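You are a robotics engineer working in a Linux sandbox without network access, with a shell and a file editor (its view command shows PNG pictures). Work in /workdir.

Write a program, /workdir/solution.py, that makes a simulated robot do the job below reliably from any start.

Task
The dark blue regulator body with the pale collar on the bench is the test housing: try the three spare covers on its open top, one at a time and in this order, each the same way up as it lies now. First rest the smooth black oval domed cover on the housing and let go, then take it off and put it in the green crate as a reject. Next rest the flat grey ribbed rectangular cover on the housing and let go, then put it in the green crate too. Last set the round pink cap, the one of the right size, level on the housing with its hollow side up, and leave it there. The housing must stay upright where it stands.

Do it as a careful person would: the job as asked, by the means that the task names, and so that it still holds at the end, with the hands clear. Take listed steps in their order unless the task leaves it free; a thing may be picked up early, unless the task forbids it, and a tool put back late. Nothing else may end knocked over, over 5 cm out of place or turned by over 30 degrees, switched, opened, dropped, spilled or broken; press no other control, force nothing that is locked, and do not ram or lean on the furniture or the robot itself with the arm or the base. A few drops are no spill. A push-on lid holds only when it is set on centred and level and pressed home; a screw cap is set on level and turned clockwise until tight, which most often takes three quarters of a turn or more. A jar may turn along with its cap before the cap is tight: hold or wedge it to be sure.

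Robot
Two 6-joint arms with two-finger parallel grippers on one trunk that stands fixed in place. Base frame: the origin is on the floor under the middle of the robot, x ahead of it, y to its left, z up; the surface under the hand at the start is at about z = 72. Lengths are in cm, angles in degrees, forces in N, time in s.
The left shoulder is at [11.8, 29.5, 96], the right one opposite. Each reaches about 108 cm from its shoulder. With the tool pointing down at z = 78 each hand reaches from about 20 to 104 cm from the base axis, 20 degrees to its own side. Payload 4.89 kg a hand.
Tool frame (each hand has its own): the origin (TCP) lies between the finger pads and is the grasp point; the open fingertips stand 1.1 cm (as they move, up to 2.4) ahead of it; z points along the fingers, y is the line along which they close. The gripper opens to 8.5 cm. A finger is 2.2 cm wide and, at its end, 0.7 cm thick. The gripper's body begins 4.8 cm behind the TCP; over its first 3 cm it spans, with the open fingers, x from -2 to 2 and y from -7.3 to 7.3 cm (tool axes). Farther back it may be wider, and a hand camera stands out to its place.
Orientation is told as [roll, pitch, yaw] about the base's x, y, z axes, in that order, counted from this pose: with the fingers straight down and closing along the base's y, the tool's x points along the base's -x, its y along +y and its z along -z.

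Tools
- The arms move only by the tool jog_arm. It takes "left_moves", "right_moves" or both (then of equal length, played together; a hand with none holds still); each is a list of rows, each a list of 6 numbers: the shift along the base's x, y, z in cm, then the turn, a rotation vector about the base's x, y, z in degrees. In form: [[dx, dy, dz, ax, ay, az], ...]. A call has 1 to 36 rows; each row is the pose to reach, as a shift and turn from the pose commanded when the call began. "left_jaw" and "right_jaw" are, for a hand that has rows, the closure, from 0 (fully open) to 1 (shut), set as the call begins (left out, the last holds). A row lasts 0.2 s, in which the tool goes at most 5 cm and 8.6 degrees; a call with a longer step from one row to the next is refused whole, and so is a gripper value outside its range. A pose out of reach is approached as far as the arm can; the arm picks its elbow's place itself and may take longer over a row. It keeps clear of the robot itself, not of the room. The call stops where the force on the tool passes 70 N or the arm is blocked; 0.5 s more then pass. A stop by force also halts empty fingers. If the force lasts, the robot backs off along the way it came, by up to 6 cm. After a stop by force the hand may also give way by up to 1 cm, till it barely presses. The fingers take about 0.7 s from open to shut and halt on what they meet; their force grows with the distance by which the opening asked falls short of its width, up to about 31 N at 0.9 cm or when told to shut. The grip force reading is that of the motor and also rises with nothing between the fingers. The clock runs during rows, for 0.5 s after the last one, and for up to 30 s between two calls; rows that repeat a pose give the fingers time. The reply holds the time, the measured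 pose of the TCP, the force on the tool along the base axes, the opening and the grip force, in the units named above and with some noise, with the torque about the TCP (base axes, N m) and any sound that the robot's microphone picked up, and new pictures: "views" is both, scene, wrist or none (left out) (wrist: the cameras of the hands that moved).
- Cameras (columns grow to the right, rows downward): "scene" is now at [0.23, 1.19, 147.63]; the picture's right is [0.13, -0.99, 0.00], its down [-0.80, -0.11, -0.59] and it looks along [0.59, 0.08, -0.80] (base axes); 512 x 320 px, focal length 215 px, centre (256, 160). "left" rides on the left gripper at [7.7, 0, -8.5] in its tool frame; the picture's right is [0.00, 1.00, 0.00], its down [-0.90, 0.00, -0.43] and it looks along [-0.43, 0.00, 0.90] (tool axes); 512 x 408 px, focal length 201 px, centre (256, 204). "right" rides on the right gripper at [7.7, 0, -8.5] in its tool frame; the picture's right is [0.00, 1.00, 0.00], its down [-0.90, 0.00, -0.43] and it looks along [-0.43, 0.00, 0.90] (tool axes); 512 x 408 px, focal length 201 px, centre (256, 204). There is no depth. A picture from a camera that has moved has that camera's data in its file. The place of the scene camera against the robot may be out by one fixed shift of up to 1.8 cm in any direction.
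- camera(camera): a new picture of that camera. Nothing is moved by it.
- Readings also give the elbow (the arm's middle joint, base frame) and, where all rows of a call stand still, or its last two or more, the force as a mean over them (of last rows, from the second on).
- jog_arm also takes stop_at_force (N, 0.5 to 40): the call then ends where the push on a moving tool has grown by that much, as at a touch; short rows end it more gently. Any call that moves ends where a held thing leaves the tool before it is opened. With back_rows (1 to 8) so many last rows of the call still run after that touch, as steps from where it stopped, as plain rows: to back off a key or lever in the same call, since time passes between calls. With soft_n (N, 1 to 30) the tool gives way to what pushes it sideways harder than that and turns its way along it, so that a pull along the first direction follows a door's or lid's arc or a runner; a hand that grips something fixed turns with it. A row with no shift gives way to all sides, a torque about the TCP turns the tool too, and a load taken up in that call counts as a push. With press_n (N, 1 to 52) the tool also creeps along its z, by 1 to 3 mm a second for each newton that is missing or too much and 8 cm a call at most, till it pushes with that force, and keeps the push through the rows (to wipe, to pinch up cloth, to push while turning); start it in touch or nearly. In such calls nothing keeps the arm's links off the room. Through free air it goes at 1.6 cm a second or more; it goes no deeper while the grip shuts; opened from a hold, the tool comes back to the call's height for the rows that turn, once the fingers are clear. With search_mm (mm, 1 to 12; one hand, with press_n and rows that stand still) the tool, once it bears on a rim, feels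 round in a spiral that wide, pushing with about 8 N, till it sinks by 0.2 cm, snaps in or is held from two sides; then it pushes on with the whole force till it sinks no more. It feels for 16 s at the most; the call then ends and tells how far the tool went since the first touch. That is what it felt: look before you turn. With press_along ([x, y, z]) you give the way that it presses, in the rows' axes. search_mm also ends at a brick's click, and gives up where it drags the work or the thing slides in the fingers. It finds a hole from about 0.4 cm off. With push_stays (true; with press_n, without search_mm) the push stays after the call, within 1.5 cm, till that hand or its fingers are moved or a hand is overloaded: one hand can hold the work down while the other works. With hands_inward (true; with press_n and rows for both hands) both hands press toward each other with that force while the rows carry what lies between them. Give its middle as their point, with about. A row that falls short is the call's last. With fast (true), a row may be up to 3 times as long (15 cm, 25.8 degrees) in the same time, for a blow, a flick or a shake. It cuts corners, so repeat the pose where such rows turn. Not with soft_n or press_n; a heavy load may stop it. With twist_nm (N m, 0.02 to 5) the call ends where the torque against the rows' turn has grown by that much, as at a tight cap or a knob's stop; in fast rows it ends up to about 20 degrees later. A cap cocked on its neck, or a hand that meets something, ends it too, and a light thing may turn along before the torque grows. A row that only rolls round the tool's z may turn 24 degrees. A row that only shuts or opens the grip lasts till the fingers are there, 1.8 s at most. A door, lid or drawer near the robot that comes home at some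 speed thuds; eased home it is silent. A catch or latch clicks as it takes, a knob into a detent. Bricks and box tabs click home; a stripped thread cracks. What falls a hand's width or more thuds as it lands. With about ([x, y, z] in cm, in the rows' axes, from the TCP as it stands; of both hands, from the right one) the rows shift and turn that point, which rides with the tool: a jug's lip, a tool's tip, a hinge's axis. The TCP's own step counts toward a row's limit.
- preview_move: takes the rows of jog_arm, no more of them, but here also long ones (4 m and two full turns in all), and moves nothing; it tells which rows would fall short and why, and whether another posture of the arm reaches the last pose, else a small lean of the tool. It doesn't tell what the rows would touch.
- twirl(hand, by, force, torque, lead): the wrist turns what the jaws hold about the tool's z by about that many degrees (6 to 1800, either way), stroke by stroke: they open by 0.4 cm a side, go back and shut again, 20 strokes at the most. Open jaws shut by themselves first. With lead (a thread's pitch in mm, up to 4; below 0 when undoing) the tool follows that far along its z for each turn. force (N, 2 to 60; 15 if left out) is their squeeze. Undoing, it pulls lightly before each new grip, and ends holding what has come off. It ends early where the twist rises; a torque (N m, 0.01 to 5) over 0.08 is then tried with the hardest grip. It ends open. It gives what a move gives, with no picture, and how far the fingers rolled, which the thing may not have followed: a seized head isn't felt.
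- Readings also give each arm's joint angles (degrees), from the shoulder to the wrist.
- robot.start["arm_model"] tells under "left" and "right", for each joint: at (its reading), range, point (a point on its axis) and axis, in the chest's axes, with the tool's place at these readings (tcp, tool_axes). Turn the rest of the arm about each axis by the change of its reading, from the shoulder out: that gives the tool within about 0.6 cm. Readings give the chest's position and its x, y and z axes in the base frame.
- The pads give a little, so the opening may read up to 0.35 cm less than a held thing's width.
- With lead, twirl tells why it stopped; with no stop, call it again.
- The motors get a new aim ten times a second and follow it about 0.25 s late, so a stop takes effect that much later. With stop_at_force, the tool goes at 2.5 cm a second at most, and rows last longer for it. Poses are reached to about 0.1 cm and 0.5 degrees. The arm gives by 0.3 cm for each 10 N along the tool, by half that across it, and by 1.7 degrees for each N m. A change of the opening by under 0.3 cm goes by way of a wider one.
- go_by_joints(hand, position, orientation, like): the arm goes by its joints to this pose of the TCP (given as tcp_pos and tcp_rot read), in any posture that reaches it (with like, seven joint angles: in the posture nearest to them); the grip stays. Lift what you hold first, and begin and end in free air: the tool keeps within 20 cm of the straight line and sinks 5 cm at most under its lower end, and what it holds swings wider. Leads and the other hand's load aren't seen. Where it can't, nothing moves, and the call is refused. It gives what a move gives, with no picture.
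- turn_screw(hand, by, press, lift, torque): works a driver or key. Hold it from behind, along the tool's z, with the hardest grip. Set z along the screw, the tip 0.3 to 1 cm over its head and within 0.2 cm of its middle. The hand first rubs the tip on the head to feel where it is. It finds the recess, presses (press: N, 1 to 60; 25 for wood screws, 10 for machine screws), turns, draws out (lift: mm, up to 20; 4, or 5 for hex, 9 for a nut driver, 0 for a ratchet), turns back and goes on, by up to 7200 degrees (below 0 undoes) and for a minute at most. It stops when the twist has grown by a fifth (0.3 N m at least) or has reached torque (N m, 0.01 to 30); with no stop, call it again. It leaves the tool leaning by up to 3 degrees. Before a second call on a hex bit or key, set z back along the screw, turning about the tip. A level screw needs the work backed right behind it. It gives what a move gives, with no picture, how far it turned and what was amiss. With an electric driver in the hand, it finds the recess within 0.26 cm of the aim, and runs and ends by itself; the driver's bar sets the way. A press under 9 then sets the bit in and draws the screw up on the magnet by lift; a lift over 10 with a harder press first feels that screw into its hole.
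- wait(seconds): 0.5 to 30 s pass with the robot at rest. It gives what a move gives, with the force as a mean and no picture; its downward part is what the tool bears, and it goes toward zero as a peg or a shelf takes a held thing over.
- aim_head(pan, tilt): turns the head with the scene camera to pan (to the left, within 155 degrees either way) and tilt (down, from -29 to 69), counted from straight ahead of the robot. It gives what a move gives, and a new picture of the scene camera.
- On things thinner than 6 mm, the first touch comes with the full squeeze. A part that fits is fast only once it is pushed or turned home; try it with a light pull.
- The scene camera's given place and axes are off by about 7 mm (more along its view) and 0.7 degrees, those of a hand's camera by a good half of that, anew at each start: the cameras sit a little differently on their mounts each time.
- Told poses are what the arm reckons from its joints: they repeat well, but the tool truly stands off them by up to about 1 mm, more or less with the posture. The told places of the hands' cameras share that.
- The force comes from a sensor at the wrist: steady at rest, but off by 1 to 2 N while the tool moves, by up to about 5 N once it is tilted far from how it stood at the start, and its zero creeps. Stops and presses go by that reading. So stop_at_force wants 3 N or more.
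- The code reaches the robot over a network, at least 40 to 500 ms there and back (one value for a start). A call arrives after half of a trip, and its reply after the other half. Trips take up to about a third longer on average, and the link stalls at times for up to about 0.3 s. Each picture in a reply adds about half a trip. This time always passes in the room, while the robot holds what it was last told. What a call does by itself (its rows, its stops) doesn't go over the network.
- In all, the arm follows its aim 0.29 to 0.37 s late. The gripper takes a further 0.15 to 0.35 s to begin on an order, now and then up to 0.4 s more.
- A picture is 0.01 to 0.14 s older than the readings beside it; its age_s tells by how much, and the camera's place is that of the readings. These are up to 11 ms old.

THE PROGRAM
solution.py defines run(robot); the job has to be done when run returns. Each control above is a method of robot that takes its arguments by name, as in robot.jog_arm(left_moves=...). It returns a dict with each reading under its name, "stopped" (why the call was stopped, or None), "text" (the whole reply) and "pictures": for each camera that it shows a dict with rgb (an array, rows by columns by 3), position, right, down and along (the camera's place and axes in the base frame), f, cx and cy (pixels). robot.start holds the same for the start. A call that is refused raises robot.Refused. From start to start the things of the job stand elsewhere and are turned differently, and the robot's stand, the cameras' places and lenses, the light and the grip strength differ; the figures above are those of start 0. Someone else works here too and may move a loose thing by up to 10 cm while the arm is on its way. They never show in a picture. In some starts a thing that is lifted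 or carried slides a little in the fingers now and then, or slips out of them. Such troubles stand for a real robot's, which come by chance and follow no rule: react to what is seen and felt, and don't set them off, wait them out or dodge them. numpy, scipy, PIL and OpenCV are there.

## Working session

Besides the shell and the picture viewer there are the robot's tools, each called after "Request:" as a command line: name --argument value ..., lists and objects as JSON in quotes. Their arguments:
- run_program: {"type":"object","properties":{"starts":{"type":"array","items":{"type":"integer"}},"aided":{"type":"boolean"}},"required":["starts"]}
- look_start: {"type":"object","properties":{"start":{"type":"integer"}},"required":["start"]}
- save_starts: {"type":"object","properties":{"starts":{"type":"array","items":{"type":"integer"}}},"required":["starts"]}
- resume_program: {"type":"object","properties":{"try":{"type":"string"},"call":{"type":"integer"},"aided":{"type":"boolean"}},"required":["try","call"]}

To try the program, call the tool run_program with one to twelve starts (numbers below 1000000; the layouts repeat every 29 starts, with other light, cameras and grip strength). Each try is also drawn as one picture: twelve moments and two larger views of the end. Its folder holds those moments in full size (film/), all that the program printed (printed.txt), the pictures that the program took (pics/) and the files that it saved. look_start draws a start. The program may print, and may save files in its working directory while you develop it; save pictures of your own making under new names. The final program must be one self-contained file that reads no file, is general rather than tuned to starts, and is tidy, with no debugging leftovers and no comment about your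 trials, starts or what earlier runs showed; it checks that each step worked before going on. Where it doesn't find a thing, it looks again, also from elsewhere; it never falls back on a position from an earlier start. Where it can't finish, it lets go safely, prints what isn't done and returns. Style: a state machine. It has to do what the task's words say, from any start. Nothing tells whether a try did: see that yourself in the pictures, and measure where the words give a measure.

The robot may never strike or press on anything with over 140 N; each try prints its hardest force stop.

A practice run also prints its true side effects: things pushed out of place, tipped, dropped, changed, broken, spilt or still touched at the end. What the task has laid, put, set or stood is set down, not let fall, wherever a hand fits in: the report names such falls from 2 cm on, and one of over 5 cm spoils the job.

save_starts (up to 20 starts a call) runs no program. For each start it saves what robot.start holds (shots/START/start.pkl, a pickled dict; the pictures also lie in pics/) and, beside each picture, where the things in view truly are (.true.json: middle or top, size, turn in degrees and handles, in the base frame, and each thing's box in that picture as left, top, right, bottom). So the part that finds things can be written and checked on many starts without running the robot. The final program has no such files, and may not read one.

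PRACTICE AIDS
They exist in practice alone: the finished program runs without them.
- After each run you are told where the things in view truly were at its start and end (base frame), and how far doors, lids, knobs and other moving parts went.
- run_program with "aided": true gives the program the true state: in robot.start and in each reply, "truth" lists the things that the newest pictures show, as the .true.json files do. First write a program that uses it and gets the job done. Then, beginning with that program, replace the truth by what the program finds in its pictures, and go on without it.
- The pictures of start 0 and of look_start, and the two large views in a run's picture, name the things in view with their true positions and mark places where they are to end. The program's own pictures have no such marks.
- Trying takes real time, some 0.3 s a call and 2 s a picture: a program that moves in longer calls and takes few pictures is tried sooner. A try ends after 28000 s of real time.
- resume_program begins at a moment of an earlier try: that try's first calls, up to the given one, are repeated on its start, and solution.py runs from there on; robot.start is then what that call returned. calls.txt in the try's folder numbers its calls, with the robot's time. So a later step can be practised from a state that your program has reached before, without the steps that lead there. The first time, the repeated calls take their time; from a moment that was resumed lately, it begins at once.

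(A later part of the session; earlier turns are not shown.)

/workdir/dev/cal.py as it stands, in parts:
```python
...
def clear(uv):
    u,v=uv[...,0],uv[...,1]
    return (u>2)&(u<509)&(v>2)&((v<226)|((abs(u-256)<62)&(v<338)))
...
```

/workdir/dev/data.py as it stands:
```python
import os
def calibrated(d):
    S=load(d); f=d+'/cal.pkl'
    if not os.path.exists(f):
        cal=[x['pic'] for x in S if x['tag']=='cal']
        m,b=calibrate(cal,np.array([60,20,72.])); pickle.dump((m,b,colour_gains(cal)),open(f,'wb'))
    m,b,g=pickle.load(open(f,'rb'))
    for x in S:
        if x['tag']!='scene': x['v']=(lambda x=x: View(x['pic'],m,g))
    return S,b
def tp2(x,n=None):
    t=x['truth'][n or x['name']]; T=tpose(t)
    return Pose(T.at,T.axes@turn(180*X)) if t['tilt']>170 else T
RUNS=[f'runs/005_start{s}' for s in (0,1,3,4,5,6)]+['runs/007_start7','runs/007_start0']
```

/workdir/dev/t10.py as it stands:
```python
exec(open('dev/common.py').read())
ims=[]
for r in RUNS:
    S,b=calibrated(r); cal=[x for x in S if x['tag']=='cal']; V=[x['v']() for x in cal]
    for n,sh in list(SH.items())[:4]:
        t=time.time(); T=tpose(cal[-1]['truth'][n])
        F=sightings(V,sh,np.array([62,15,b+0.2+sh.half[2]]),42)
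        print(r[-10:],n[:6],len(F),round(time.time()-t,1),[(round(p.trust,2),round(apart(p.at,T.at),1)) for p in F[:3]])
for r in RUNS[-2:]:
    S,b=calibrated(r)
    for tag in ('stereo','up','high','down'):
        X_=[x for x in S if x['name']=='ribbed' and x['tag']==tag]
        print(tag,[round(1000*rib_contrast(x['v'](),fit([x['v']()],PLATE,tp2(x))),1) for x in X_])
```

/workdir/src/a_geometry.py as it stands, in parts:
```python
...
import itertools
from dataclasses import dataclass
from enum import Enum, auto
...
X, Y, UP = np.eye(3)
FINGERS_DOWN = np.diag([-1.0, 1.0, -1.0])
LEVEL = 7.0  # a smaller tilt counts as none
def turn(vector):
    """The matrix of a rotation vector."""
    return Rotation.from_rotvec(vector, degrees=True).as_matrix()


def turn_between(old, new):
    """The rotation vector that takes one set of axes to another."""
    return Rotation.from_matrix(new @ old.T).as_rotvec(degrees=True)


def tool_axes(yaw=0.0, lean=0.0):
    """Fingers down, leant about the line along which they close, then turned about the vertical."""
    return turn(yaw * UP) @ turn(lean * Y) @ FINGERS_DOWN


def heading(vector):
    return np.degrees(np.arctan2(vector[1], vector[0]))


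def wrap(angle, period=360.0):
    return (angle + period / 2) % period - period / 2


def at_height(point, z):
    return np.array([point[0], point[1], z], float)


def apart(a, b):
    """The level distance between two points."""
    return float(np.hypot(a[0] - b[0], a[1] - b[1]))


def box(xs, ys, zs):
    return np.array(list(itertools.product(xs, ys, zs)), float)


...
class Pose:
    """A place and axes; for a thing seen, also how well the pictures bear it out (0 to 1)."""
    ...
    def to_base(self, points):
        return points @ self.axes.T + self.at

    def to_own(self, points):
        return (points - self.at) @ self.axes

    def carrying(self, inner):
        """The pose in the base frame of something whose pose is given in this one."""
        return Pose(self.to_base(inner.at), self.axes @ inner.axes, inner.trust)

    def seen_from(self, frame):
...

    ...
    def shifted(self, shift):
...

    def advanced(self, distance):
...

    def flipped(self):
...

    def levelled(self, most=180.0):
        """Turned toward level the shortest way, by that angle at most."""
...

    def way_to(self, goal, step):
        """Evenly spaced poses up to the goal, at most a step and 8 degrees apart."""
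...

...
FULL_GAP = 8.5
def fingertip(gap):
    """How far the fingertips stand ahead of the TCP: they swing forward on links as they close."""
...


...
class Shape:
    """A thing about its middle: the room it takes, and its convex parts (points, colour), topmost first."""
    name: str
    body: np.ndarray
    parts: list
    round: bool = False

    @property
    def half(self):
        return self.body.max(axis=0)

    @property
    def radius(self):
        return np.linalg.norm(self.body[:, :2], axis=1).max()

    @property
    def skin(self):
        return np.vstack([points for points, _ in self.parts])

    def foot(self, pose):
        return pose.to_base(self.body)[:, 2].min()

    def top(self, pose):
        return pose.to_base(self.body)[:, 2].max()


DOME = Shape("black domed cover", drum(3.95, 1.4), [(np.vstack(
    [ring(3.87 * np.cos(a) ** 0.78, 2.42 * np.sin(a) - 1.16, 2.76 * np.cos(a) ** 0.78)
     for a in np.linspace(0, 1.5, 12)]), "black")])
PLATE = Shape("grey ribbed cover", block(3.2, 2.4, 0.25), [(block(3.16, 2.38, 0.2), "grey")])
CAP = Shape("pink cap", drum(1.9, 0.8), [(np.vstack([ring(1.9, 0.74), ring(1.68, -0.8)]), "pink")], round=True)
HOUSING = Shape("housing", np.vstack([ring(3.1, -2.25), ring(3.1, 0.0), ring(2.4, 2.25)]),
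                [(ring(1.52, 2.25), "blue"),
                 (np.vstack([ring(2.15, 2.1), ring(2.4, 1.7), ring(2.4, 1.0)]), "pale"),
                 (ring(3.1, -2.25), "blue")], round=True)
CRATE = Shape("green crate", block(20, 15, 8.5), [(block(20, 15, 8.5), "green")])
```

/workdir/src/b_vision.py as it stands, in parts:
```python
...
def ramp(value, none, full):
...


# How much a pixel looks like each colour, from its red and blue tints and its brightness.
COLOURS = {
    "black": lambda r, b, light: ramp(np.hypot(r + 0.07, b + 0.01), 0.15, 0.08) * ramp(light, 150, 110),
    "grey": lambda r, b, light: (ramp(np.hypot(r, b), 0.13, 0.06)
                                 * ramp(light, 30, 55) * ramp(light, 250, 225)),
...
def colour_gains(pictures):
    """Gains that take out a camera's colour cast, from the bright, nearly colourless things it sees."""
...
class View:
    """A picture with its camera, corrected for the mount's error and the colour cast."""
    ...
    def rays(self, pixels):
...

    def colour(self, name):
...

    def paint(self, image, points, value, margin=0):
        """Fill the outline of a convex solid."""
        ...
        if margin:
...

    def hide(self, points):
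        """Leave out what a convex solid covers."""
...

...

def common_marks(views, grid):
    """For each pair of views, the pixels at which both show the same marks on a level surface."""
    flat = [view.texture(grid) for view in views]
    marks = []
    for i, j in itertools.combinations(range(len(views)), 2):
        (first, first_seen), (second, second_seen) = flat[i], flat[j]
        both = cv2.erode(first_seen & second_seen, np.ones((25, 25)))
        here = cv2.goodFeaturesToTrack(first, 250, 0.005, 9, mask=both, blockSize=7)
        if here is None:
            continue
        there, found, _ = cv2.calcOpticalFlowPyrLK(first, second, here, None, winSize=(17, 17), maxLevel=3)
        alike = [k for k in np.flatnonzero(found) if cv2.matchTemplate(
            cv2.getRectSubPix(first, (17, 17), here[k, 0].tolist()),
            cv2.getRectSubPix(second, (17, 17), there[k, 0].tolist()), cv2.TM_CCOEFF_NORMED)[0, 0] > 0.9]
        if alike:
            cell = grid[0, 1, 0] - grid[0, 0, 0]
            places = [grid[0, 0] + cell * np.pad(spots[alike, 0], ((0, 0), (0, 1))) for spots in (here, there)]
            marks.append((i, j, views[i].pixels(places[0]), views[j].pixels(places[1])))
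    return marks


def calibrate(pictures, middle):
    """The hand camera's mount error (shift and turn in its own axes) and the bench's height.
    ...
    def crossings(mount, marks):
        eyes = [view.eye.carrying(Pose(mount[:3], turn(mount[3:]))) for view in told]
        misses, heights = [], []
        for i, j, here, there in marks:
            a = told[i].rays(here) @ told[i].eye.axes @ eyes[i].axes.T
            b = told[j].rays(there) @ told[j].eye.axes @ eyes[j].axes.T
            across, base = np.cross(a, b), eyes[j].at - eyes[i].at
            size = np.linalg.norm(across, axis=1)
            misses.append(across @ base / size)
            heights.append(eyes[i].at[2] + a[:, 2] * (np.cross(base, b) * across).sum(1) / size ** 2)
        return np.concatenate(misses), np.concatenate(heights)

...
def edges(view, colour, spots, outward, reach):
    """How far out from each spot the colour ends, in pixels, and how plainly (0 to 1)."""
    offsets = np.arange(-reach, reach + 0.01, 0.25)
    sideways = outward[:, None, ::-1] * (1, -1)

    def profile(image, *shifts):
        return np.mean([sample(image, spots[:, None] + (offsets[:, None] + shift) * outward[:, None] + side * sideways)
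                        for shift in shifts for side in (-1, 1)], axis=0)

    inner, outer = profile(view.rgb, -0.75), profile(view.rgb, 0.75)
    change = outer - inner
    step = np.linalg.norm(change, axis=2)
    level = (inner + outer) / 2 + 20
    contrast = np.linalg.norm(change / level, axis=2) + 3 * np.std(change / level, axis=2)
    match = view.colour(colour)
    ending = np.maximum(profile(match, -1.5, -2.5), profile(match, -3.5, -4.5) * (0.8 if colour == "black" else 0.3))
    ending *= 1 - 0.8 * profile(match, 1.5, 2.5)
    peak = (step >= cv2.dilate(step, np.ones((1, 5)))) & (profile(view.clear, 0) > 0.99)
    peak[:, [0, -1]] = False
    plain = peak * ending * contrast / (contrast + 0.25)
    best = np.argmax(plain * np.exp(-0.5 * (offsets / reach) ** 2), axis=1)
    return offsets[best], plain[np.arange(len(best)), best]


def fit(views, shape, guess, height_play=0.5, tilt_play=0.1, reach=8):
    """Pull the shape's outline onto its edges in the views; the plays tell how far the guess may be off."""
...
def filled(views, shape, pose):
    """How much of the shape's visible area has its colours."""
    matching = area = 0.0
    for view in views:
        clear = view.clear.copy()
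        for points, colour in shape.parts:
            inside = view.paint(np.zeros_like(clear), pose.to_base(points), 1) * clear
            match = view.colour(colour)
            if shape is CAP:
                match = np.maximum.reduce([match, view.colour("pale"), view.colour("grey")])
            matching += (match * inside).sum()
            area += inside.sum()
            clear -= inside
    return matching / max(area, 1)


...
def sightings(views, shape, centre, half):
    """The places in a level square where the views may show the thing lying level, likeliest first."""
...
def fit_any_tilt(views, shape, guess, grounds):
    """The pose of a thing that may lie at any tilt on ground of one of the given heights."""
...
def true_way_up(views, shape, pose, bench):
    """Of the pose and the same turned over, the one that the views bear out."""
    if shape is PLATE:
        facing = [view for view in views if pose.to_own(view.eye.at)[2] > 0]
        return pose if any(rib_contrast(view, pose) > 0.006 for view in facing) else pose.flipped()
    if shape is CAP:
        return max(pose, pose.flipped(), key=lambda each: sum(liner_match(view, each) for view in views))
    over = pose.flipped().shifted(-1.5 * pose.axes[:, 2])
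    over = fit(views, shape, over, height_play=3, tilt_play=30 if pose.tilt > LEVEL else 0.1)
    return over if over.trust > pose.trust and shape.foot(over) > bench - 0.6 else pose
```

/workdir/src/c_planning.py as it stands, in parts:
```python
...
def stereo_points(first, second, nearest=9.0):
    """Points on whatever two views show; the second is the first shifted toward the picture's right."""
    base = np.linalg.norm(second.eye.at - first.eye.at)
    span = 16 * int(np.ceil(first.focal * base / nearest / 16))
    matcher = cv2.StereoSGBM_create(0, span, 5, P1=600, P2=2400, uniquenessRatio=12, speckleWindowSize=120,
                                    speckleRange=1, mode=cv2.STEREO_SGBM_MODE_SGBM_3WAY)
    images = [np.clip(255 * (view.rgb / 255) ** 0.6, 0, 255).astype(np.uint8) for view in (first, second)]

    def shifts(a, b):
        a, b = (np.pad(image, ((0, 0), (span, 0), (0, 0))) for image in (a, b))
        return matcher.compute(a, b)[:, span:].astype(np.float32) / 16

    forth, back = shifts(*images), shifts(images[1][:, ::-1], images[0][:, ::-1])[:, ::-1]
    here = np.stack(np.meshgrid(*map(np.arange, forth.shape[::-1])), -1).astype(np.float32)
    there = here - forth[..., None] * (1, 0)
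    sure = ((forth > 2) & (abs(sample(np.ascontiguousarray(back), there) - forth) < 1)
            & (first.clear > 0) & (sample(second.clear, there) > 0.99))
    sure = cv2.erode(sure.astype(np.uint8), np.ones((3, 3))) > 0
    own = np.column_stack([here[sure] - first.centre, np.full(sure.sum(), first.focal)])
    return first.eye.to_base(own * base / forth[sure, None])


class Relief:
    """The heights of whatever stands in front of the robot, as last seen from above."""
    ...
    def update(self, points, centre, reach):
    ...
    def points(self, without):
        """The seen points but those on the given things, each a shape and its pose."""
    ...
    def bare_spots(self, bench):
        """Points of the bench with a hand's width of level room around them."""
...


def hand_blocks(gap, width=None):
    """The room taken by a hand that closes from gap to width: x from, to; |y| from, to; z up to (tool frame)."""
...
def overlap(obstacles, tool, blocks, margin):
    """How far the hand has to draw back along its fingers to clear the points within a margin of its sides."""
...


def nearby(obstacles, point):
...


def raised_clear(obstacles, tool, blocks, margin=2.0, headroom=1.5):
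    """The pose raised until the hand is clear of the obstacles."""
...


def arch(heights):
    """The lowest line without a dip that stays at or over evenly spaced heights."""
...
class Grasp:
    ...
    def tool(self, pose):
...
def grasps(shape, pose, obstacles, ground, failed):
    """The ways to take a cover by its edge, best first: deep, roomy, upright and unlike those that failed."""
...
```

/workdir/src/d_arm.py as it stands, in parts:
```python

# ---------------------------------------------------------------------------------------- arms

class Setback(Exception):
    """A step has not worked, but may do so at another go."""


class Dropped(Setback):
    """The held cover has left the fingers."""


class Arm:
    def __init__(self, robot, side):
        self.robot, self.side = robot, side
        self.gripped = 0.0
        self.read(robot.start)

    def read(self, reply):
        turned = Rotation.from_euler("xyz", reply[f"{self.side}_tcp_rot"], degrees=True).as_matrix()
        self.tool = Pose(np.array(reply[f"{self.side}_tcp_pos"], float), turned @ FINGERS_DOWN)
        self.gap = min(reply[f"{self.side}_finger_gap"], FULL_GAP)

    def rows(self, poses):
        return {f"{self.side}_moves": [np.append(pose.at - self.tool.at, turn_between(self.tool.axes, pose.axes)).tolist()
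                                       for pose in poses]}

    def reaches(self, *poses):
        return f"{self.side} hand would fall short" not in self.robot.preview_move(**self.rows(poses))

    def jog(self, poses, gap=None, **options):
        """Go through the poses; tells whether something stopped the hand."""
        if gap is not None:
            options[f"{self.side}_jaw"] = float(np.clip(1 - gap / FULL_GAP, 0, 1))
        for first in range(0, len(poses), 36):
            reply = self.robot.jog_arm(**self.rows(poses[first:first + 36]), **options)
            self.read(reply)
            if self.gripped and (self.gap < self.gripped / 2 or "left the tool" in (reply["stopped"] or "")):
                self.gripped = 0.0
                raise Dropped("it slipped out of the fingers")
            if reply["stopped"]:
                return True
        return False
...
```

View /workdir/dev/a.png

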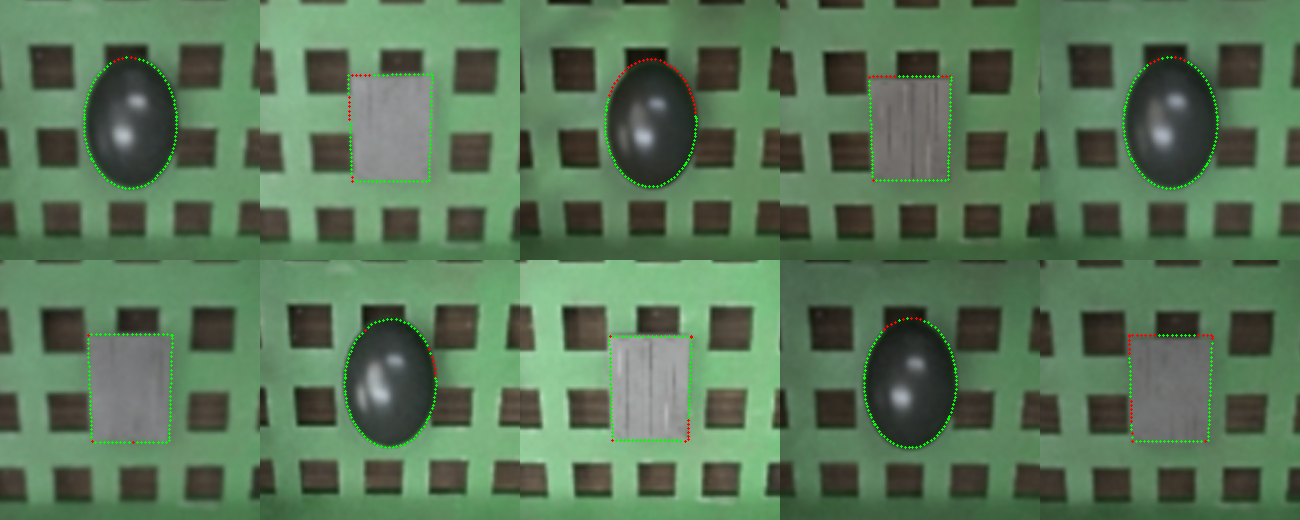

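```bash
cd /workdir && python - <<'E'
s=open('src/b_vision.py').read()
s=s.replace('''    "black": lambda r, b, light: ramp(np.hypot(r + 0.07, b + 0.01), 0.15, 0.08) * ramp(light, 150, 110),
''','''    "black": lambda r, b, light: (ramp(np.minimum(np.hypot(r + 0.07, b + 0.01), np.hypot(r + 0.16, b + 0.12) + 0.02),
                                       0.15, 0.08) * ramp(light, 150, 110)),
''')
s=s.replace("and its brightness.\nCOLOURS","and its brightness.\n# Glossy black also takes on a green sheen from the crate.\nCOLOURS")
s=s.replace('''            match = view.colour(colour)
            if shape is CAP:
                match = np.maximum.reduce([match, view.colour("pale"), view.colour("grey")])
            matching += (match * inside).sum()
            area += inside.sum()
            clear -= inside
''','''            match = np.max([view.colour(each)[inside] for each in (colour, *shape.patches)], axis=0)
            if shape is PLATE and inside.any():
                light = np.log(view.rgb[inside, 1] + 8)
                match = match * ramp(abs(light - np.median(light)), 0.5, 0.1)
            matching += match.sum()
            area += inside.sum()
            clear[inside] = 0
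''').replace("inside = view.paint(np.zeros_like(clear), pose.to_base(points), 1) * clear\n","inside = view.paint(np.zeros_like(clear), pose.to_base(points), 1) * clear > 0\n")
s=s.replace("> 0.006 for","> 0.01 for")
s=s.replace('''def common_marks(''','''def meeting(first_eye, first_rays, second_eye, second_rays):
    """Where the rays from two places come closest, and by how much they miss each other."""
    across, base = np.cross(first_rays, second_rays), second_eye - first_eye
    size = np.linalg.norm(across, axis=1)
    distances = (np.cross(base, second_rays) * across).sum(1) / size ** 2
    return first_eye + first_rays * distances[:, None], across @ base / size


def common_marks(''')
s=s.replace('''            across, base = np.cross(a, b), eyes[j].at - eyes[i].at
            size = np.linalg.norm(across, axis=1)
            misses.append(across @ base / size)
            heights.append(eyes[i].at[2] + a[:, 2] * (np.cross(base, b) * across).sum(1) / size ** 2)
''','''            points, miss = meeting(eyes[i].at, a, eyes[j].at, b)
            misses.append(miss)
            heights.append(points[:, 2])
''')
open('src/b_vision.py','w').write(s)

s=open('src/a_geometry.py').read()
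s=s.replace('''    """A thing about its middle: the room it takes, and its convex parts (points, colour), topmost first."""''','''    """A thing about its middle: the room it takes, its convex parts (points, colour) from the top down,
    and further colours that show within its outline."""''')
s=s.replace("    round: bool = False\n","    patches: tuple = ()\n    round: bool = False\n")
s=s.replace('''"black")])''','''"black")], patches=("pale",))''').replace('''"pink")], round=True)''','''"pink")],
            patches=("pale", "grey"), round=True)''')
s+='''CRATE_FLOOR = 1.2 - CRATE.half[2]


def surface(shape):
    """Points spread over a thing, to keep clear of."""
    if shape is CRATE:
        walls = box(*[np.arange(-half, half + 0.1, step) for half, step in zip(CRATE.half, (1, 1, 4.25))])
        return walls[(abs(walls[:, :2]) >= CRATE.half[:2] - 2).any(axis=1)]
    if shape is PLATE:
        return box(*[np.linspace(-half, half, 7) for half in PLATE.half])
    return np.vstack([shape.body * (scale, scale, 1) for scale in (1, 0.6, 0.2)])
'''
open('src/a_geometry.py','w').write(s)

s=open('src/c_planning.py').read()
s=s.replace('''    own = np.column_stack([here[sure] - first.centre, np.full(sure.sum(), first.focal)])
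    return first.eye.to_base(own * base / forth[sure, None])
''','''    sure &= cv2.blur(first.colour("green"), (25, 25)) < 0.2  # the crate's lattice matches itself
    return meeting(first.eye.at, first.rays(here[sure]), second.eye.at, second.rays(there[sure]))[0]
''')
open('src/c_planning.py','w').write(s)

open('src/d_arm.py','w').write('''

# ---------------------------------------------------------------------------------------- arms

class Setback(Exception):
    """A step has not worked, but may do so at another go."""


class Dropped(Setback):
    """The held cover has left the fingers."""

    def __init__(self, where):
        super().__init__("it slipped out of the fingers")
        self.where = where


@dataclass
class Load:
    """A held cover, its pose in the tool's frame and its width between the fingers."""
    shape: Shape
    pose: Pose
    width: float


class Arm:
    def __init__(self, robot, side):
        self.robot, self.side = robot, side
        self.load = None
        self.read(robot.start)

    def read(self, reply):
        turned = Rotation.from_euler("xyz", reply[f"{self.side}_tcp_rot"], degrees=True).as_matrix()
        self.tool = Pose(np.array(reply[f"{self.side}_tcp_pos"], float), turned @ FINGERS_DOWN)
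        self.gap = float(np.clip(reply[f"{self.side}_finger_gap"], 0, FULL_GAP))

    @property
    def held(self):
        return self.tool.carrying(self.load.pose)

    def blocks(self, gap=None):
        """The room that the hand takes with its load, or while its fingers go to a new gap."""
        narrow, wide = sorted((self.gap, gap or self.gap))
        blocks = hand_blocks(wide, narrow)
        if self.load:
            x, y, z = self.load.pose.to_base(self.load.shape.body).T
            blocks.append((x.min(), x.max(), 0, abs(y).max(), z.max()))
        return blocks

    def resting(self, spot, yaw, most_lean=35.0):
        """The tool's pose that stands the load on a spot, as level as a lean of the hand can make it."""
        lying = Pose(spot, tool_axes(yaw) @ self.load.pose.axes)
        upper = lying if lying.tilt < 90 else lying.flipped()
        lean = upper.levelled(most_lean if upper.tilt > LEVEL else 0).axes @ upper.axes.T
        lying, axes = Pose(spot, lean @ lying.axes), lean @ tool_axes(yaw)
        return Pose(spot + (spot[2] - self.load.shape.foot(lying)) * UP - axes @ self.load.pose.at, axes)

    def rows(self, poses):
        return {f"{self.side}_moves": [np.append(pose.at - self.tool.at, turn_between(self.tool.axes, pose.axes)).tolist()
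                                       for pose in poses]}

    def reaches(self, *poses):
        return f"{self.side} hand would fall short" not in self.robot.preview_move(**self.rows(poses))

    def jog(self, poses, gap=None, **options):
        """Go through the poses; tells whether something stopped the hand."""
        if gap is not None:
            options[f"{self.side}_jaw"] = float(np.clip(1 - gap / FULL_GAP, 0, 1))
        for first in range(0, len(poses), 36):
            reply = self.robot.jog_arm(**self.rows(poses[first:first + 36]), **options)
            self.read(reply)
            if self.load and (self.gap < self.load.width / 2 or "left the tool" in (reply["stopped"] or "")):
                self.load = None
                raise Dropped(self.tool.at)
            if reply["stopped"]:
                return True
        return False

    def follow(self, poses, gap=None):
        """Go through the poses and come to rest at the last."""
        goal = poses[-1]
        if self.jog(poses + [goal, goal], gap):
            raise Setback(f"the {self.side} hand was stopped on its way")
        if np.linalg.norm(goal.at - self.tool.at) > 0.8 or np.linalg.norm(turn_between(self.tool.axes, goal.axes)) > 3:
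            raise Setback(f"the {self.side} hand fell short")

    def move(self, goal, gap=None, step=3.5):
        self.follow(self.tool.way_to(goal, step), gap)

    def draw_back(self, distance):
        self.move(self.tool.advanced(-distance), step=1.5)

    def feel(self, goal):
        """Creep toward the goal, slowest at the end; tells whether the hand touched something first."""
        way = goal.at - self.tool.at
        near = goal.shifted(-way * min(2.0 / np.linalg.norm(way), 1))
        return self.jog(self.tool.way_to(near, 0.25) + near.way_to(goal, 0.1), stop_at_force=3)

    def grip(self, shape, pose, width):
        self.jog([self.tool], gap=0.0)
        if abs(self.gap - width) > 0.7:
            raise Setback(f"the fingers closed to {self.gap:.1f} cm instead of {width:.1f} cm")
        inner = pose.seen_from(self.tool)
        self.load = Load(shape, Pose(inner.at * (1, 0, 1), inner.axes), width)

    def release(self):
        self.load = None
        self.jog([self.tool], self.gap + 1.6)

    def set_down(self, rest):
        """Lower the load by feel to about that pose of the tool, let go and draw back; gives the load's pose."""
        if not self.feel(rest.shifted(-0.8 * UP)):
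            raise Setback("nothing bore the cover up")
        if self.tool.at[2] > rest.at[2] + 1.6:
            raise Setback("something was in the cover's way")
        self.move(self.tool.shifted(0.05 * UP))
        pose = self.held
        self.release()
        self.draw_back(6)
        return pose
''')

open('src/e_workplace.py','w').write('''

# ----------------------------------------------------------------------------------- workplace

MIDDLE = np.array([62.0, 18.0, 72.0])  # of the bench's part within easy reach of the left hand
LOOKOUTS = [MIDDLE + (x, y, 0) for y in (0, 28, -28) for x in (-18, 18)]
ASIDE = {"left": Pose(np.array([52.0, 50.0, 114.0]), FINGERS_DOWN),
         "right": Pose(np.array([64.0, -46.0, 135.0]), FINGERS_DOWN)}
SURE, LIKELY = 0.5, 0.3  # the trust needed to know a thing anywhere, and where it is expected


class Workplace:
    """What the robot knows of the bench, and its ways of looking at it and moving over it."""

    def __init__(self, robot):
        self.robot = robot
        self.hand, self.helper = Arm(robot, "left"), Arm(robot, "right")
        self.mount, self.gains, self.bench = np.zeros(6), np.ones(3), MIDDLE[2]
        self.relief = Relief()
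        self.poses = {}

    def on_bench(self, shape, point):
        """The middle of the thing if it stood there, on the bench or on a thin mat."""
        return at_height(point, self.bench + 0.2 + shape.half[2])

    def in_crate(self, point):
        return bool((abs(self.poses[CRATE].to_own(point)) < CRATE.half).all())

    def obstacles(self, but=None):
        carried = [arm.load.shape for arm in (self.hand, self.helper) if arm.load]
        return np.vstack([self.relief.points(self.poses.items())] + [
            pose.to_base(surface(shape)) for shape, pose in self.poses.items() if shape not in (but, *carried)])

    def travel(self, arm, goal, gap=None):
        """Go up, across in an arch over whatever is in the way, and down to the goal."""
        obstacles, blocks = self.obstacles(), arm.blocks(gap)
        path = [arm.tool] + arm.tool.way_to(goal, 3.0)
        heights = arch([raised_clear(obstacles, pose, blocks, margin=3.0).at[2] for pose in path])
        path = [Pose(at_height(pose.at, z), pose.axes) for pose, z in zip(path, heights)]
        if heights[0] > arm.tool.at[2] + 0.2:
            arm.move(path[0])
        arm.follow([pose for here, there in zip(path, path[1:]) for pose in here.way_to(there, 4.0)], gap)
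        if heights[-1] > goal.at[2] + 0.05:
            arm.move(goal)

    def picture(self):
        return {**self.robot.camera(camera="left")["pictures"]["left"], "tool": self.hand.tool, "gap": self.hand.gap}

    def look(self):
        """A view from the hand. A held cover is measured anew in it, as it may have slid, and then left out."""
        view, load = View(self.picture(), self.mount, self.gains), self.hand.load
        if load:
            still, tipped = (fit([view], load.shape, self.hand.held, 0.03, play, reach=6) for play in (0.1, 10))
            seen = tipped if tipped.trust > still.trust + 0.08 else still
            if seen.trust > LIKELY:
                load.pose = seen.seen_from(self.hand.tool)
            view.hide(self.hand.held.to_base(load.shape.skin * 1.05))
        return view

    def look_from(self, tool, gap=None):
        self.travel(self.hand, raised_clear(self.obstacles(), tool, self.hand.blocks(gap)), gap)
        return self.look()

    def vantage(self, point, yaw=0.0, margin=2.0):
        """A pose about as high as the point with the camera over it, or as nearly so as there is room for."""
        obstacles, blocks, axes = self.obstacles(), self.hand.blocks(FULL_GAP), tool_axes(yaw)
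        poses = [raised_clear(obstacles, Pose(point - past * axes[:, 0], axes), blocks, margin) for past in (5, 1, -3)]
        return min(poses, key=lambda pose: round((pose.at[2] - point[2]) / 5))

    def scan(self, point, rise=21.0):
        """Two views side by side from above the point; they also renew the relief there."""
        over = self.vantage(at_height(point, self.bench + rise), margin=5.5)
        if not self.hand.reaches(over):
            return []
        gap = None if self.hand.load else FULL_GAP
        views = [self.look_from(over.shifted(side * Y), gap) for side in (-2.5, 2.5)]
        self.relief.update(stereo_points(*views), point, reach=24)
        return views

    def study(self, shape, guess):
        """The pose of a cover that may lie any way, from three close views."""
        over = self.vantage(at_height(guess.at, self.bench + 10))
        views = [self.look_from(over.shifted(shift)) for shift in (-5 * Y, 5 * Y, -10 * X)]
        grounds = [self.bench + 0.3, self.bench + 2.3]
        return true_way_up(views, shape, fit_any_tilt(views, shape, guess, grounds), self.bench)

    def find(self, shape, fallen=False):
        """Look for a thing where it last was, then around there, then all over the bench."""
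        last = self.poses[shape].at if shape in self.poses else MIDDLE
        rise = 34.0 if shape is CRATE else 21.0
        for lookout in [last] + [last + 14 * way for way in (-X, Y, -Y, X)] + LOOKOUTS:
            views = self.scan(lookout, rise)
            for pose in sightings(views, shape, self.on_bench(shape, lookout), 22)[:2]:
                if fallen and pose.trust > 0.08:
                    pose = self.study(shape, pose)
                elif pose.trust > LIKELY and apart(pose.at, lookout) > 7:
                    pose = fit(self.scan(pose.at, rise), shape, pose, height_play=0.1)
                if pose.trust > SURE:
                    self.poses[shape] = pose
                    return pose
        raise Setback(f"the {shape.name} was not found")

    def still_there(self, shape, views, tolerance):
        """Whether the views show a thing about where it was; its pose is renewed if so."""
        known = self.poses[shape]
        seen = fit(views, shape, known, height_play=0.002, tilt_play=0.01)
        there = seen.trust > LIKELY and apart(seen.at, known.at) < tolerance
        if there:
            self.poses[shape] = seen
        return there

    def measure_housing(self):
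        rough = self.find(HOUSING)
        over = self.vantage(at_height(rough.at, HOUSING.top(rough) + 6))
        seen = fit([self.look_from(over.shifted(shift * X)) for shift in (0, -7)], HOUSING, rough)
        if seen.trust < LIKELY:
            raise Setback("the housing was not clearly seen")
        self.poses[HOUSING] = seen

    def survey(self):
        """Calibrate the hand's camera on the bench, take a first relief and sight the things."""
        self.helper.move(ASIDE["right"])
        pictures = []
        for x, y, yaw, lean in ((-7, 2, 0, 0), (-4, 0, 40, -10), (-2, 8, 80, 20), (2, 2, 0, 25),
                                (-2, -6, -80, 20), (-2, 4, -40, -10), (8, -3, 0, 0), (8, 3, 0, 0)):
            self.hand.move(Pose(MIDDLE + (x, y, 28), tool_axes(yaw, lean)), FULL_GAP)
            pictures.append(self.picture())
        calibration = calibrate(pictures, MIDDLE)
        if calibration is None:
            raise Setback("the bench showed too few marks")
        (self.mount, self.bench), self.gains = calibration, colour_gains(pictures)
        views = [View(picture, self.mount, self.gains) for picture in pictures]
        self.relief.update(stereo_points(*views[-2:]), MIDDLE, reach=55)
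        scene = self.robot.aim_head(pan=-10, tilt=55)["pictures"]["scene"]
        overview = [View(scene, gains=colour_gains([scene]))]
        for shape in (CRATE, HOUSING, DOME, PLATE, CAP):
            seen = sightings(overview if shape is CRATE else views, shape, self.on_bench(shape, MIDDLE), 42)
            if seen and seen[0].trust > LIKELY:
                self.poses[shape] = seen[0]

    def lay_down(self, arm):
        """Set the arm's load on the nearest bare spot of the bench that has room for the hand."""
        shape, obstacles = arm.load.shape, self.obstacles()
        obstacles = obstacles[obstacles[:, 2] > self.bench + 1.3]
        for spot in sorted(self.relief.bare_spots(self.bench), key=lambda spot: apart(spot, arm.tool.at)):
            rest = arm.resting(at_height(spot, self.bench + 0.2), yaw=0)
            if (not self.in_crate(spot + UP) and overlap(nearby(obstacles, spot), rest, arm.blocks(), 4.0) < 0
                    and all(apart(spot, pose.at) > 12 for other, pose in self.poses.items() if other is not shape)
                    and arm.reaches(rest)):
                self.travel(arm, rest.shifted(2.5 * UP))
                self.poses[shape] = arm.set_down(rest)
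                return
        raise Setback("no bare spot was seen on the bench")
''')

open('src/f_job.py','w').write('''

# ------------------------------------------------------------------------------------- the job

class State(Enum):
    SURVEY = auto()     # calibrate, and find the crate and the housing
    LOCATE = auto()     # find the cover whose turn it is
    PICK = auto()       # take it from where it lies
    TURN_OVER = auto()  # pass a cover that has landed upside down to the other hand
    LAY_DOWN = auto()   # lay a badly held cover on the bench, to take it anew
    TRY_ON = auto()     # rest it on the housing and let go
    INSPECT = auto()    # see that it rests there
    REJECT = auto()     # set it down in the crate and see that it is there
    NEXT = auto()       # go on to the next cover, or take the hand away
    RECOVER = auto()    # get free after a setback
    GIVE_UP = auto()    # let go safely
    END = auto()


@dataclass
class Cover:
    shape: Shape
    reject: bool
    tried: bool = False
    fallen: bool = False
    setbacks: int = 0
    failed_grasps: list = field(default_factory=list)


class Job:
    """The state machine: the method named after a state does its step and returns the next state."""
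    PATIENCE = 8  # setbacks with one cover

    def __init__(self, robot):
        self.robot, self.place = robot, Workplace(robot)
        self.hand, self.helper = self.place.hand, self.place.helper
        self.covers = [Cover(DOME, reject=True), Cover(PLATE, reject=True), Cover(CAP, reject=False)]
        self.surveyed = False

    @property
    def cover(self):
        return self.covers[0]

    @property
    def seat(self):
        """The middle of the housing's open top."""
        housing = self.place.poses[HOUSING]
        return housing.at + HOUSING.half[2] * UP

    def run(self):
        state = State.SURVEY
        while state is not State.END:
            try:
                state = getattr(self, state.name.lower())()
            except (Setback, self.robot.Refused) as trouble:
                state = self.after_setback(state, trouble)
        for cover in self.covers:
            step = "put in the crate" if cover.tried else "tried on the housing" if cover.reject else "left on the housing"
            print(f"Not done: the {cover.shape.name} has not been {step}.")
        if not self.covers:
            print("Done: both rejects were tried and are in the crate, and the pink cap is on the housing.")

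    def after_setback(self, state, trouble):
        print(f"Setback in {state.name}: {trouble}")
        if state is State.GIVE_UP or not self.covers:
            return State.END
        cover = self.cover
        if isinstance(trouble, Dropped):
            cover.fallen, cover.failed_grasps = True, []
            self.place.poses[cover.shape] = Pose(self.place.on_bench(cover.shape, trouble.where), np.eye(3))
        cover.setbacks += 1
        return State.RECOVER if cover.setbacks <= self.PATIENCE else State.GIVE_UP

    def with_cover_in_hand(self):
        if self.cover.tried:
            return State.REJECT
        tilt = Pose(MIDDLE, FINGERS_DOWN).carrying(self.hand.load.pose).tilt
        return State.TRY_ON if tilt < 30 else State.TURN_OVER if tilt > 168 else State.LAY_DOWN

    def survey(self):
        self.place.survey()
        self.place.find(CRATE)
        self.place.measure_housing()
        self.surveyed = True
        return State.LOCATE

    def locate(self):
        self.place.find(self.cover.shape, self.cover.fallen)
        return State.PICK

    def pick(self):
        place, hand, cover, shape = self.place, self.hand, self.cover, self.cover.shape
        known = place.poses[shape]
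        seated = apart(known.at, self.seat) < 2 and shape.foot(known) > self.seat[2] - 1
        ground = place.bench if seated else shape.foot(known)
        obstacles = place.obstacles(but=shape)
        obstacles = obstacles[obstacles[:, 2] > max(place.bench + 1.3, ground + 0.9)]
        grasp = next((grasp for grasp in grasps(shape, known, obstacles, ground, cover.failed_grasps)[:20]
                      if hand.reaches(grasp.tool(known))), None)
        if grasp is None:
            raise Setback(f"the {shape.name} is out of reach")

        over = place.vantage(at_height(known.at, shape.top(known) + 6), heading(grasp.axes[:, 1]) - 90)
        views = [place.look_from(over, grasp.opening)]
        pose = fit(views, shape, known)
        if pose.trust < LIKELY or apart(pose.at, known.at) > 1.0:
            raise Setback(f"the {shape.name} was no longer where it had been seen")
        height = -(pose.to_base(shape.body) - pose.at) @ grasp.axes[:, 2]
        swing = fingertip(grasp.width) - fingertip(grasp.opening)
        hover = grasp.tool(pose).advanced(swing - grasp.depth - height.max() - 1.0)
        hover = hover.advanced(-max(overlap(nearby(obstacles, pose.at), hover, hand.blocks(), 0.3) + 0.5, 0))
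        place.travel(hand, hover)
        views.append(place.look())
        last = fit(views[1:], shape, pose)
        if last.trust < LIKELY or apart(last.at, pose.at) > 0.8:
            raise Setback(f"the {shape.name} was no longer where it had been seen")
        pose = place.poses[shape] = fit(views, shape, pose, reach=4)

        cover.failed_grasps.append(grasp.axes[:, 1])
        deepest = grasp.tool(pose).advanced(swing)
        hand.move(deepest.advanced(deepest.to_own(hand.tool.at)[2]))
        hand.feel(deepest)
        short = -deepest.to_own(hand.tool.at)[2]
        if short > grasp.depth + 0.25:
            raise Setback(f"a finger met something above the edge of the {shape.name}")
        hand.move(deepest.advanced(-short - swing - 0.06))
        hand.grip(shape, pose, grasp.width)
        cover.failed_grasps.clear()
        hand.move(hand.tool.shifted(2.5 * UP), step=1.0)
        return self.with_cover_in_hand()

    def turn_over(self):
        """The hands meet level and face to face, so the right one holds the cover from its other side."""
        place, hand, helper, shape = self.place, self.hand, self.helper, self.cover.shape
        place.look()
        between = np.array([48.0, 0.0, place.bench + 40])
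        giving, taking = turn(-35 * UP) @ turn(-90 * X) @ FINGERS_DOWN, tool_axes(55, -90)
        offer = Pose(between - giving @ hand.load.pose.at, giving)
        place.travel(hand, Pose(offer.advanced(-6).at, tool_axes(-35)))
        hand.move(offer)
        width = min(np.ptp(hand.load.pose.to_base(shape.body)[:, 0]), FULL_GAP)
        take = Pose(between, taking).advanced(0.5 - fingertip(width))
        helper.move(Pose(take.advanced(-18).at + 5 * UP, tool_axes(55)), width + 1.8)
        helper.move(take.advanced(-4))
        if helper.feel(take):
            raise Setback("the right hand met something on its way to the cover")
        helper.grip(shape, hand.held, width)
        hand.release()
        hand.draw_back(8)
        hand.move(ASIDE["left"])
        helper.move(Pose(between, FINGERS_DOWN))
        return State.LAY_DOWN

    def lay_down(self):
        self.cover.fallen = True
        arm = self.helper if self.helper.load else self.hand
        self.place.lay_down(arm)
        if arm is self.helper:
            self.place.travel(arm, ASIDE["right"])
        return State.LOCATE

    def try_on(self):
        place, hand = self.place, self.hand
        obstacles, blocks = nearby(place.obstacles(but=HOUSING), self.seat), hand.blocks(FULL_GAP)
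        yaw = min((0, -30, 30, -60, 60, -90, 90),
                  key=lambda yaw: max(overlap(obstacles, hand.resting(self.seat, yaw), blocks, 1.0), -0.5))
        place.travel(hand, hand.resting(self.seat, yaw).shifted(2 * UP))
        if not place.still_there(HOUSING, [place.look()], tolerance=0.35):
            place.measure_housing()
            raise Setback("the housing had to be measured again")
        rest = hand.resting(self.seat, yaw)
        hand.move(rest.shifted(1.4 * UP))
        place.poses[self.cover.shape] = hand.set_down(rest)
        return State.INSPECT

    def inspect(self):
        place, cover, shape = self.place, self.cover, self.cover.shape
        views = [place.look(), place.look_from(place.vantage(self.seat + (2 * shape.half[2] + 6) * UP))]
        left = place.poses[shape].levelled()
        pose = fit(views, shape, Pose(at_height(left.at, self.seat[2] + shape.half[2]), left.axes), tilt_play=1.0)
        cover.fallen = pose.trust < LIKELY or abs(pose.at[2] - shape.half[2] - self.seat[2]) > 0.8
        if cover.fallen:
            raise Setback(f"the {shape.name} was not seen to rest on the housing")
        place.poses[shape] = pose
        if cover.reject:
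            cover.tried = True
            return State.PICK
        place.poses[shape] = pose = true_way_up(views, shape, pose, place.bench)
        for view in views:
            view.hide(pose.to_base(shape.skin))
        if not place.still_there(HOUSING, views, tolerance=1.0):
            raise Setback("the housing was not seen upright under the cap")
        if pose.tilt > LEVEL or apart(pose.at, self.seat) > 0.4:
            raise Setback("the cap does not lie level, centred and hollow side up")
        return State.NEXT

    def reject(self):
        place, hand, shape = self.place, self.hand, self.cover.shape

        def free_slot():
            crate = place.poses[CRATE]
            yaw = wrap(heading(crate.axes[:, 1]), 180)
            spots = [crate.to_base(np.array([along, 0, CRATE_FLOOR])) + 3 * turn(yaw * UP) @ X for along in (-6, 6)]
            taken = [pose.at for other, pose in place.poses.items() if other not in (shape, CRATE)]
            spot = min(spots, key=lambda spot: (any(apart(spot, at) < 9 for at in taken), apart(spot, self.seat)))
            return hand.resting(at_height(spot, place.bench + CRATE.half[2] + CRATE_FLOOR), yaw, most_lean=10)

        rest = free_slot()
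        if not place.still_there(CRATE, [place.look_from(Pose(at_height(rest.at, place.bench + 26), rest.axes))], 2.0):
            place.find(CRATE)
        rest = free_slot()
        place.travel(hand, rest.shifted(2.5 * UP))
        left = place.poses[shape] = hand.set_down(rest)
        floor = place.bench + CRATE.half[2] + CRATE_FLOOR
        view = place.look_from(Pose(at_height(rest.at, place.bench + 21), rest.axes))
        seen = sightings([view], shape, at_height(left.at, floor + shape.half[2]), 6)
        self.cover.fallen = not (seen and seen[0].trust > LIKELY and place.in_crate(seen[0].at))
        if self.cover.fallen:
            raise Setback(f"the {shape.name} was not seen in the crate")
        place.poses[shape] = seen[0]
        return State.NEXT

    def next(self):
        self.covers.pop(0)
        if self.covers:
            return State.LOCATE
        self.place.travel(self.hand, Pose(MIDDLE + 35 * UP, FINGERS_DOWN))
        return State.END

    def recover(self):
        if self.hand.load and self.helper.load:
            self.helper.release()
        for arm in (self.helper, self.hand):
            if not arm.load and np.linalg.norm(arm.tool.at - ASIDE[arm.side].at) > 1:
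                arm.release()
                arm.draw_back(6)
                if arm is self.helper or self.helper.load:
                    self.place.travel(arm, ASIDE[arm.side])
        if not self.surveyed:
            return State.SURVEY
        if self.helper.load:
            return State.LAY_DOWN
        return self.with_cover_in_hand() if self.hand.load else State.LOCATE

    def give_up(self):
        for arm in (self.helper, self.hand):
            if arm.load:
                self.place.lay_down(arm)
            arm.release()
            self.place.travel(arm, ASIDE[arm.side])
        return State.END


def run(robot):
    Job(robot).run()
''')
E
sed -i 's/^from dataclasses import dataclass/from dataclasses import dataclass, field/' src/a_geometry.py
cat > dev/debug.py <<'E'


# ======== dev wrapper
import pickle as _pk, time as _tm, traceback as _tb
np.set_printoptions(precision=2,suppress=True,linewidth=200)
_N={'domed':DOME,'ribbed':PLATE,'bottle':CAP,'regulator body':HOUSING,'green crate':CRATE}
_T={}; _LOG=[]; _SHOTS=[]; _CUR={}
def _log(*a): _LOG.append(' '.join(map(str,a)))
class _Robot:
    def __init__(s,r): s._r=r; s.t=0; s._note(r.start)
    def _note(s,o):
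        for t in o.get('truth') or []:
            for n,sh in _N.items():
                if t['name'].startswith(n): _T[sh]=t
        s.t=o.get('time_s',s.t)
    def __getattr__(s,k):
        f=getattr(s._r,k)
        if k in('start','Refused'): return f
        def g(**kw):
            o=f(**kw); s._note(o); _CUR['calls']=_CUR.get('calls',0)+1
            if o.get('stopped'):
                sd='right' if 'right_moves' in kw else 'left'; _log('    stop',o['stopped'][4:34],o[sd+'_tcp_pos'],o[sd+'_ft_force'],o[sd+'_finger_gap'])
            return o
        return g
def _cmp(sh,p):
    t=_T.get(sh); s=f"{sh.name[:7]} {p.at} tilt {p.tilt:.0f} trust {p.trust:.2f}"
    return s+(f" err {p.at-t['centre']} ttilt {t['tilt']}" if t else '')
def _wrap(name):
    f=getattr(Job,name)
    def g(self):
        _CUR['state']=name; sh=self.cover.shape; _CUR['shape']=sh
        _log(f"{name.upper()} {sh.name[:5]} t={self.robot.t:.0f} call={_CUR.get('calls',0)} shot={len(_SHOTS)}")
        try: r=f(self)
        except Exception as e: _log('    !!',e); raise
        P=self.place.poses
        for s in (list(P) if name=='survey' else [sh,HOUSING] if name=='try_on' else [sh] if name in('locate','pick','inspect','reject') else []): _log('   ',_cmp(s,P[s]))
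        return r
    setattr(Job,name,g)
for _s in State:
    if _s is not State.END: _wrap(_s.name.lower())
_pic=Workplace.picture
def _picture(self):
    p=_pic(self); q={k:v for k,v in p.items() if k!='tool'}
    _SHOTS.append(dict(tag=_CUR['state'],name=[n for n in _N if _N[n] is _CUR['shape']][0],pic=q,tool=(p['tool'].at,p['tool'].axes),truth={n:_T[s] for n,s in _N.items() if s in _T},poses={n:(self.poses[s].at,self.poses[s].axes) for n,s in _N.items() if s in self.poses},held=(self.hand.held.at,self.hand.held.axes) if self.hand.load else None)); return p
Workplace.picture=_picture
_lk=Workplace.look
def _look(self):
    old=self.hand.load.pose if self.hand.load else None
    v=_lk(self)
    if self.hand.load: _log('    held',_cmp(self.hand.load.shape,self.hand.held),'slid',self.hand.load.pose.at-old.at)
    return v
Workplace.look=_look
_st=Workplace.study
def _study(self,sh,g):
    p=_st(self,sh,g); _log('    study from',g.at,round(g.trust,2),'->',_cmp(sh,p)); return p
Workplace.study=_study
_gr=Arm.grip
def _grip(self,sh,p,w):
    try: _gr(self,sh,p,w)
    finally: _log(f'    grip w {w:.1f} gap {self.gap:.2f} yaw {wrap(heading(self.tool.axes[:,1])-90):.0f} lean {180-self.tool.tilt:.0f} rel',self.tool.to_own(p.at))
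Arm.grip=_grip
_STAGE=[]
def run(robot):
    job=Job(_Robot(robot)); t=_tm.process_time()
    for f in _STAGE: f(job)
    try: job.run()
    except Exception: _log(_tb.format_exc()); raise
    finally:
        _log('end t',job.robot.t,'cpu',round(_tm.process_time()-t)); open('log.txt','w').write('\n'.join(_LOG)+'\n'); p=job.place
        for x in _SHOTS: x['pic']['rgb']=cv2.imencode('.png',x['pic']['rgb'])[1]
        _pk.dump(dict(shots=_SHOTS,cal=(p.mount,p.bench,p.gains),relief=p.relief.grid[...,2].astype('f4')),open('data.pkl','wb'))
E
cat >> dev/data.py <<'E'
def data(d):
    D=pickle.load(open(d+'/data.pkl','rb')); m,b,g=D['cal']
    for x in D['shots']:
        x['pic']['rgb']=cv2.imdecode(x['pic']['rgb'],1); x['pic']['tool']=Pose(*x['tool']); x['v']=(lambda x=x: View(x['pic'],m,g))
    return D['shots'],b,D
E
cat src/*.py dev/debug.py > solution.py && python -c "import solution" && python dev/t10.py | grep -e domed -e ribbed | cut -c1-90; df -h . | tail -1
```

```text
005_start0 domed 11 2.7 [(0.76, 0.1), (0.35, 56.4), (0.25, 56.0)]
005_start0 ribbed 9 2.4 [(0.68, 0.1), (0.36, 38.5), (0.29, 47.3)]
005_start1 domed 7 2.3 [(0.68, 0.1), (0.34, 18.5), (0.32, 58.4)]
005_start1 ribbed 10 2.4 [(0.77, 0.1), (0.33, 45.3), (0.29, 18.7)]
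005_start3 domed 8 2.4 [(0.68, 0.1), (0.29, 51.0), (0.26, 55.7)]
005_start3 ribbed 9 2.3 [(0.8, 0.1), (0.4, 36.8), (0.28, 38.5)]
005_start4 domed 10 2.4 [(0.64, 0.2), (0.43, 73.3), (0.32, 53.9)]
005_start4 ribbed 10 2.3 [(0.82, 0.2), (0.22, 47.6), (0.22, 44.4)]
005_start5 domed 12 2.9 [(0.67, 0.1), (0.35, 54.8), (0.24, 52.9)]
005_start5 ribbed 10 2.7 [(0.82, 0.2), (0.2, 51.8), (0.2, 49.4)]
005_start6 domed 7 2.5 [(0.59, 0.1), (0.36, 56.8), (0.35, 56.6)]
005_start6 ribbed 7 2.5 [(0.72, 0.1), (0.33, 22.7), (0.28, 39.3)]
007_start7 domed 13 3.0 [(0.76, 0.2), (0.44, 68.2), (0.35, 46.4)]
007_start7 ribbed 10 2.6 [(0.74, 0.1), (0.31, 45.3), (0.22, 48.1)]
007_start0 domed 10 2.7 [(0.75, 0.1), (0.31, 56.4), (0.28, 17.2)]
007_start0 ribbed 9 2.5 [(0.69, 0.1), (0.34, 38.5), (0.28, 47.3)]
/dev/vda        252G  2.0G   80G   3% /
```

Request:
run_program --starts '[2]' --aided true

```text
start 2: the program ran to its end; ended at 315 s after 151 calls; force stops 0; side effects: none; picture: runs/009_start2/film.png
truly, at the start (base frame, cm): domed plastic cover middle [46.1, 11.7, 73.4], turned -21.0 degrees; regulator body middle [86.4, 17.2, 74.6], turned -100.0 degrees; crate plastic top [40.5, -24.1, 73.2], turned -90.0 degrees; ribbed plastic cover middle [62.5, 15.6, 72.6], turned -32.0 degrees; bottle cap middle [47.0, 22.3, 72.8], turned -143.0 degrees; green crate middle [40.5, -24.1, 80.5], turned -90.0 degrees; broken plastic housing middle [69.9, -22.0, 73.4], turned 156.0 degrees; yellow sack end middle [71.7, -9.9, 72.2], turned -90.0 degrees
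truly, at the end (base frame, cm): domed plastic cover middle [43.3, -18.4, 74.6], turned -14.0 degrees; regulator body middle [86.4, 17.2, 74.6], turned -99.0 degrees; crate plastic top [40.5, -24.1, 73.2], turned -90.0 degrees; ribbed plastic cover middle [43.7, -30.1, 73.4], turned -90.0 degrees; bottle cap middle [86.1, 17.2, 77.7], turned -143.0 degrees; trodden yellow sack middle [68.9, 27.7, 72.2], turned -90.0 degrees; plastic ring middle [72.4, 12.8, 72.8], turned -96.0 degrees; threaded plastic ring middle [79.0, 22.0, 74.1], turned -1.0 degrees; plastic cap middle [77.0, 27.5, 73.2], turned 146.0 degrees; threaded plastic ring middle [79.6, 29.2, 74.3], turned 3.0 degrees; plastic collar middle [86.4, 17.2, 76.2], turned -99.0 degrees; club hammer middle [66.7, 2.0, 73.9], turned -93.0 degrees; valve spindle middle [87.7, 25.2, 73.2], turned -89.0 degrees; small pawl middle [81.5, 9.2, 72.2], turned 57.0 degrees; threaded plastic ring middle [83.8, 27.3, 73.0], turned -92.0 degrees; hex nut middle [84.6, 13.5, 72.3], turned -62.0 degrees
truly, parts that move: orange regulator knob turns from 0 (shut) to 90 (open) degrees: 0 at the start, 0 to 0 on the way, 0 at the end; red regulator knob turns from 0 (shut) to 90 (open) degrees: -0 at the start, -0 to -0 on the way, -0 at the end; pliers handle turns from 0 (shut) to 28 (open) degrees: 0 at the start, 0 to 0 on the way, 0 at the end
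Done: both rejects were tried and are in the crate, and the pink cap is on the housing.
```

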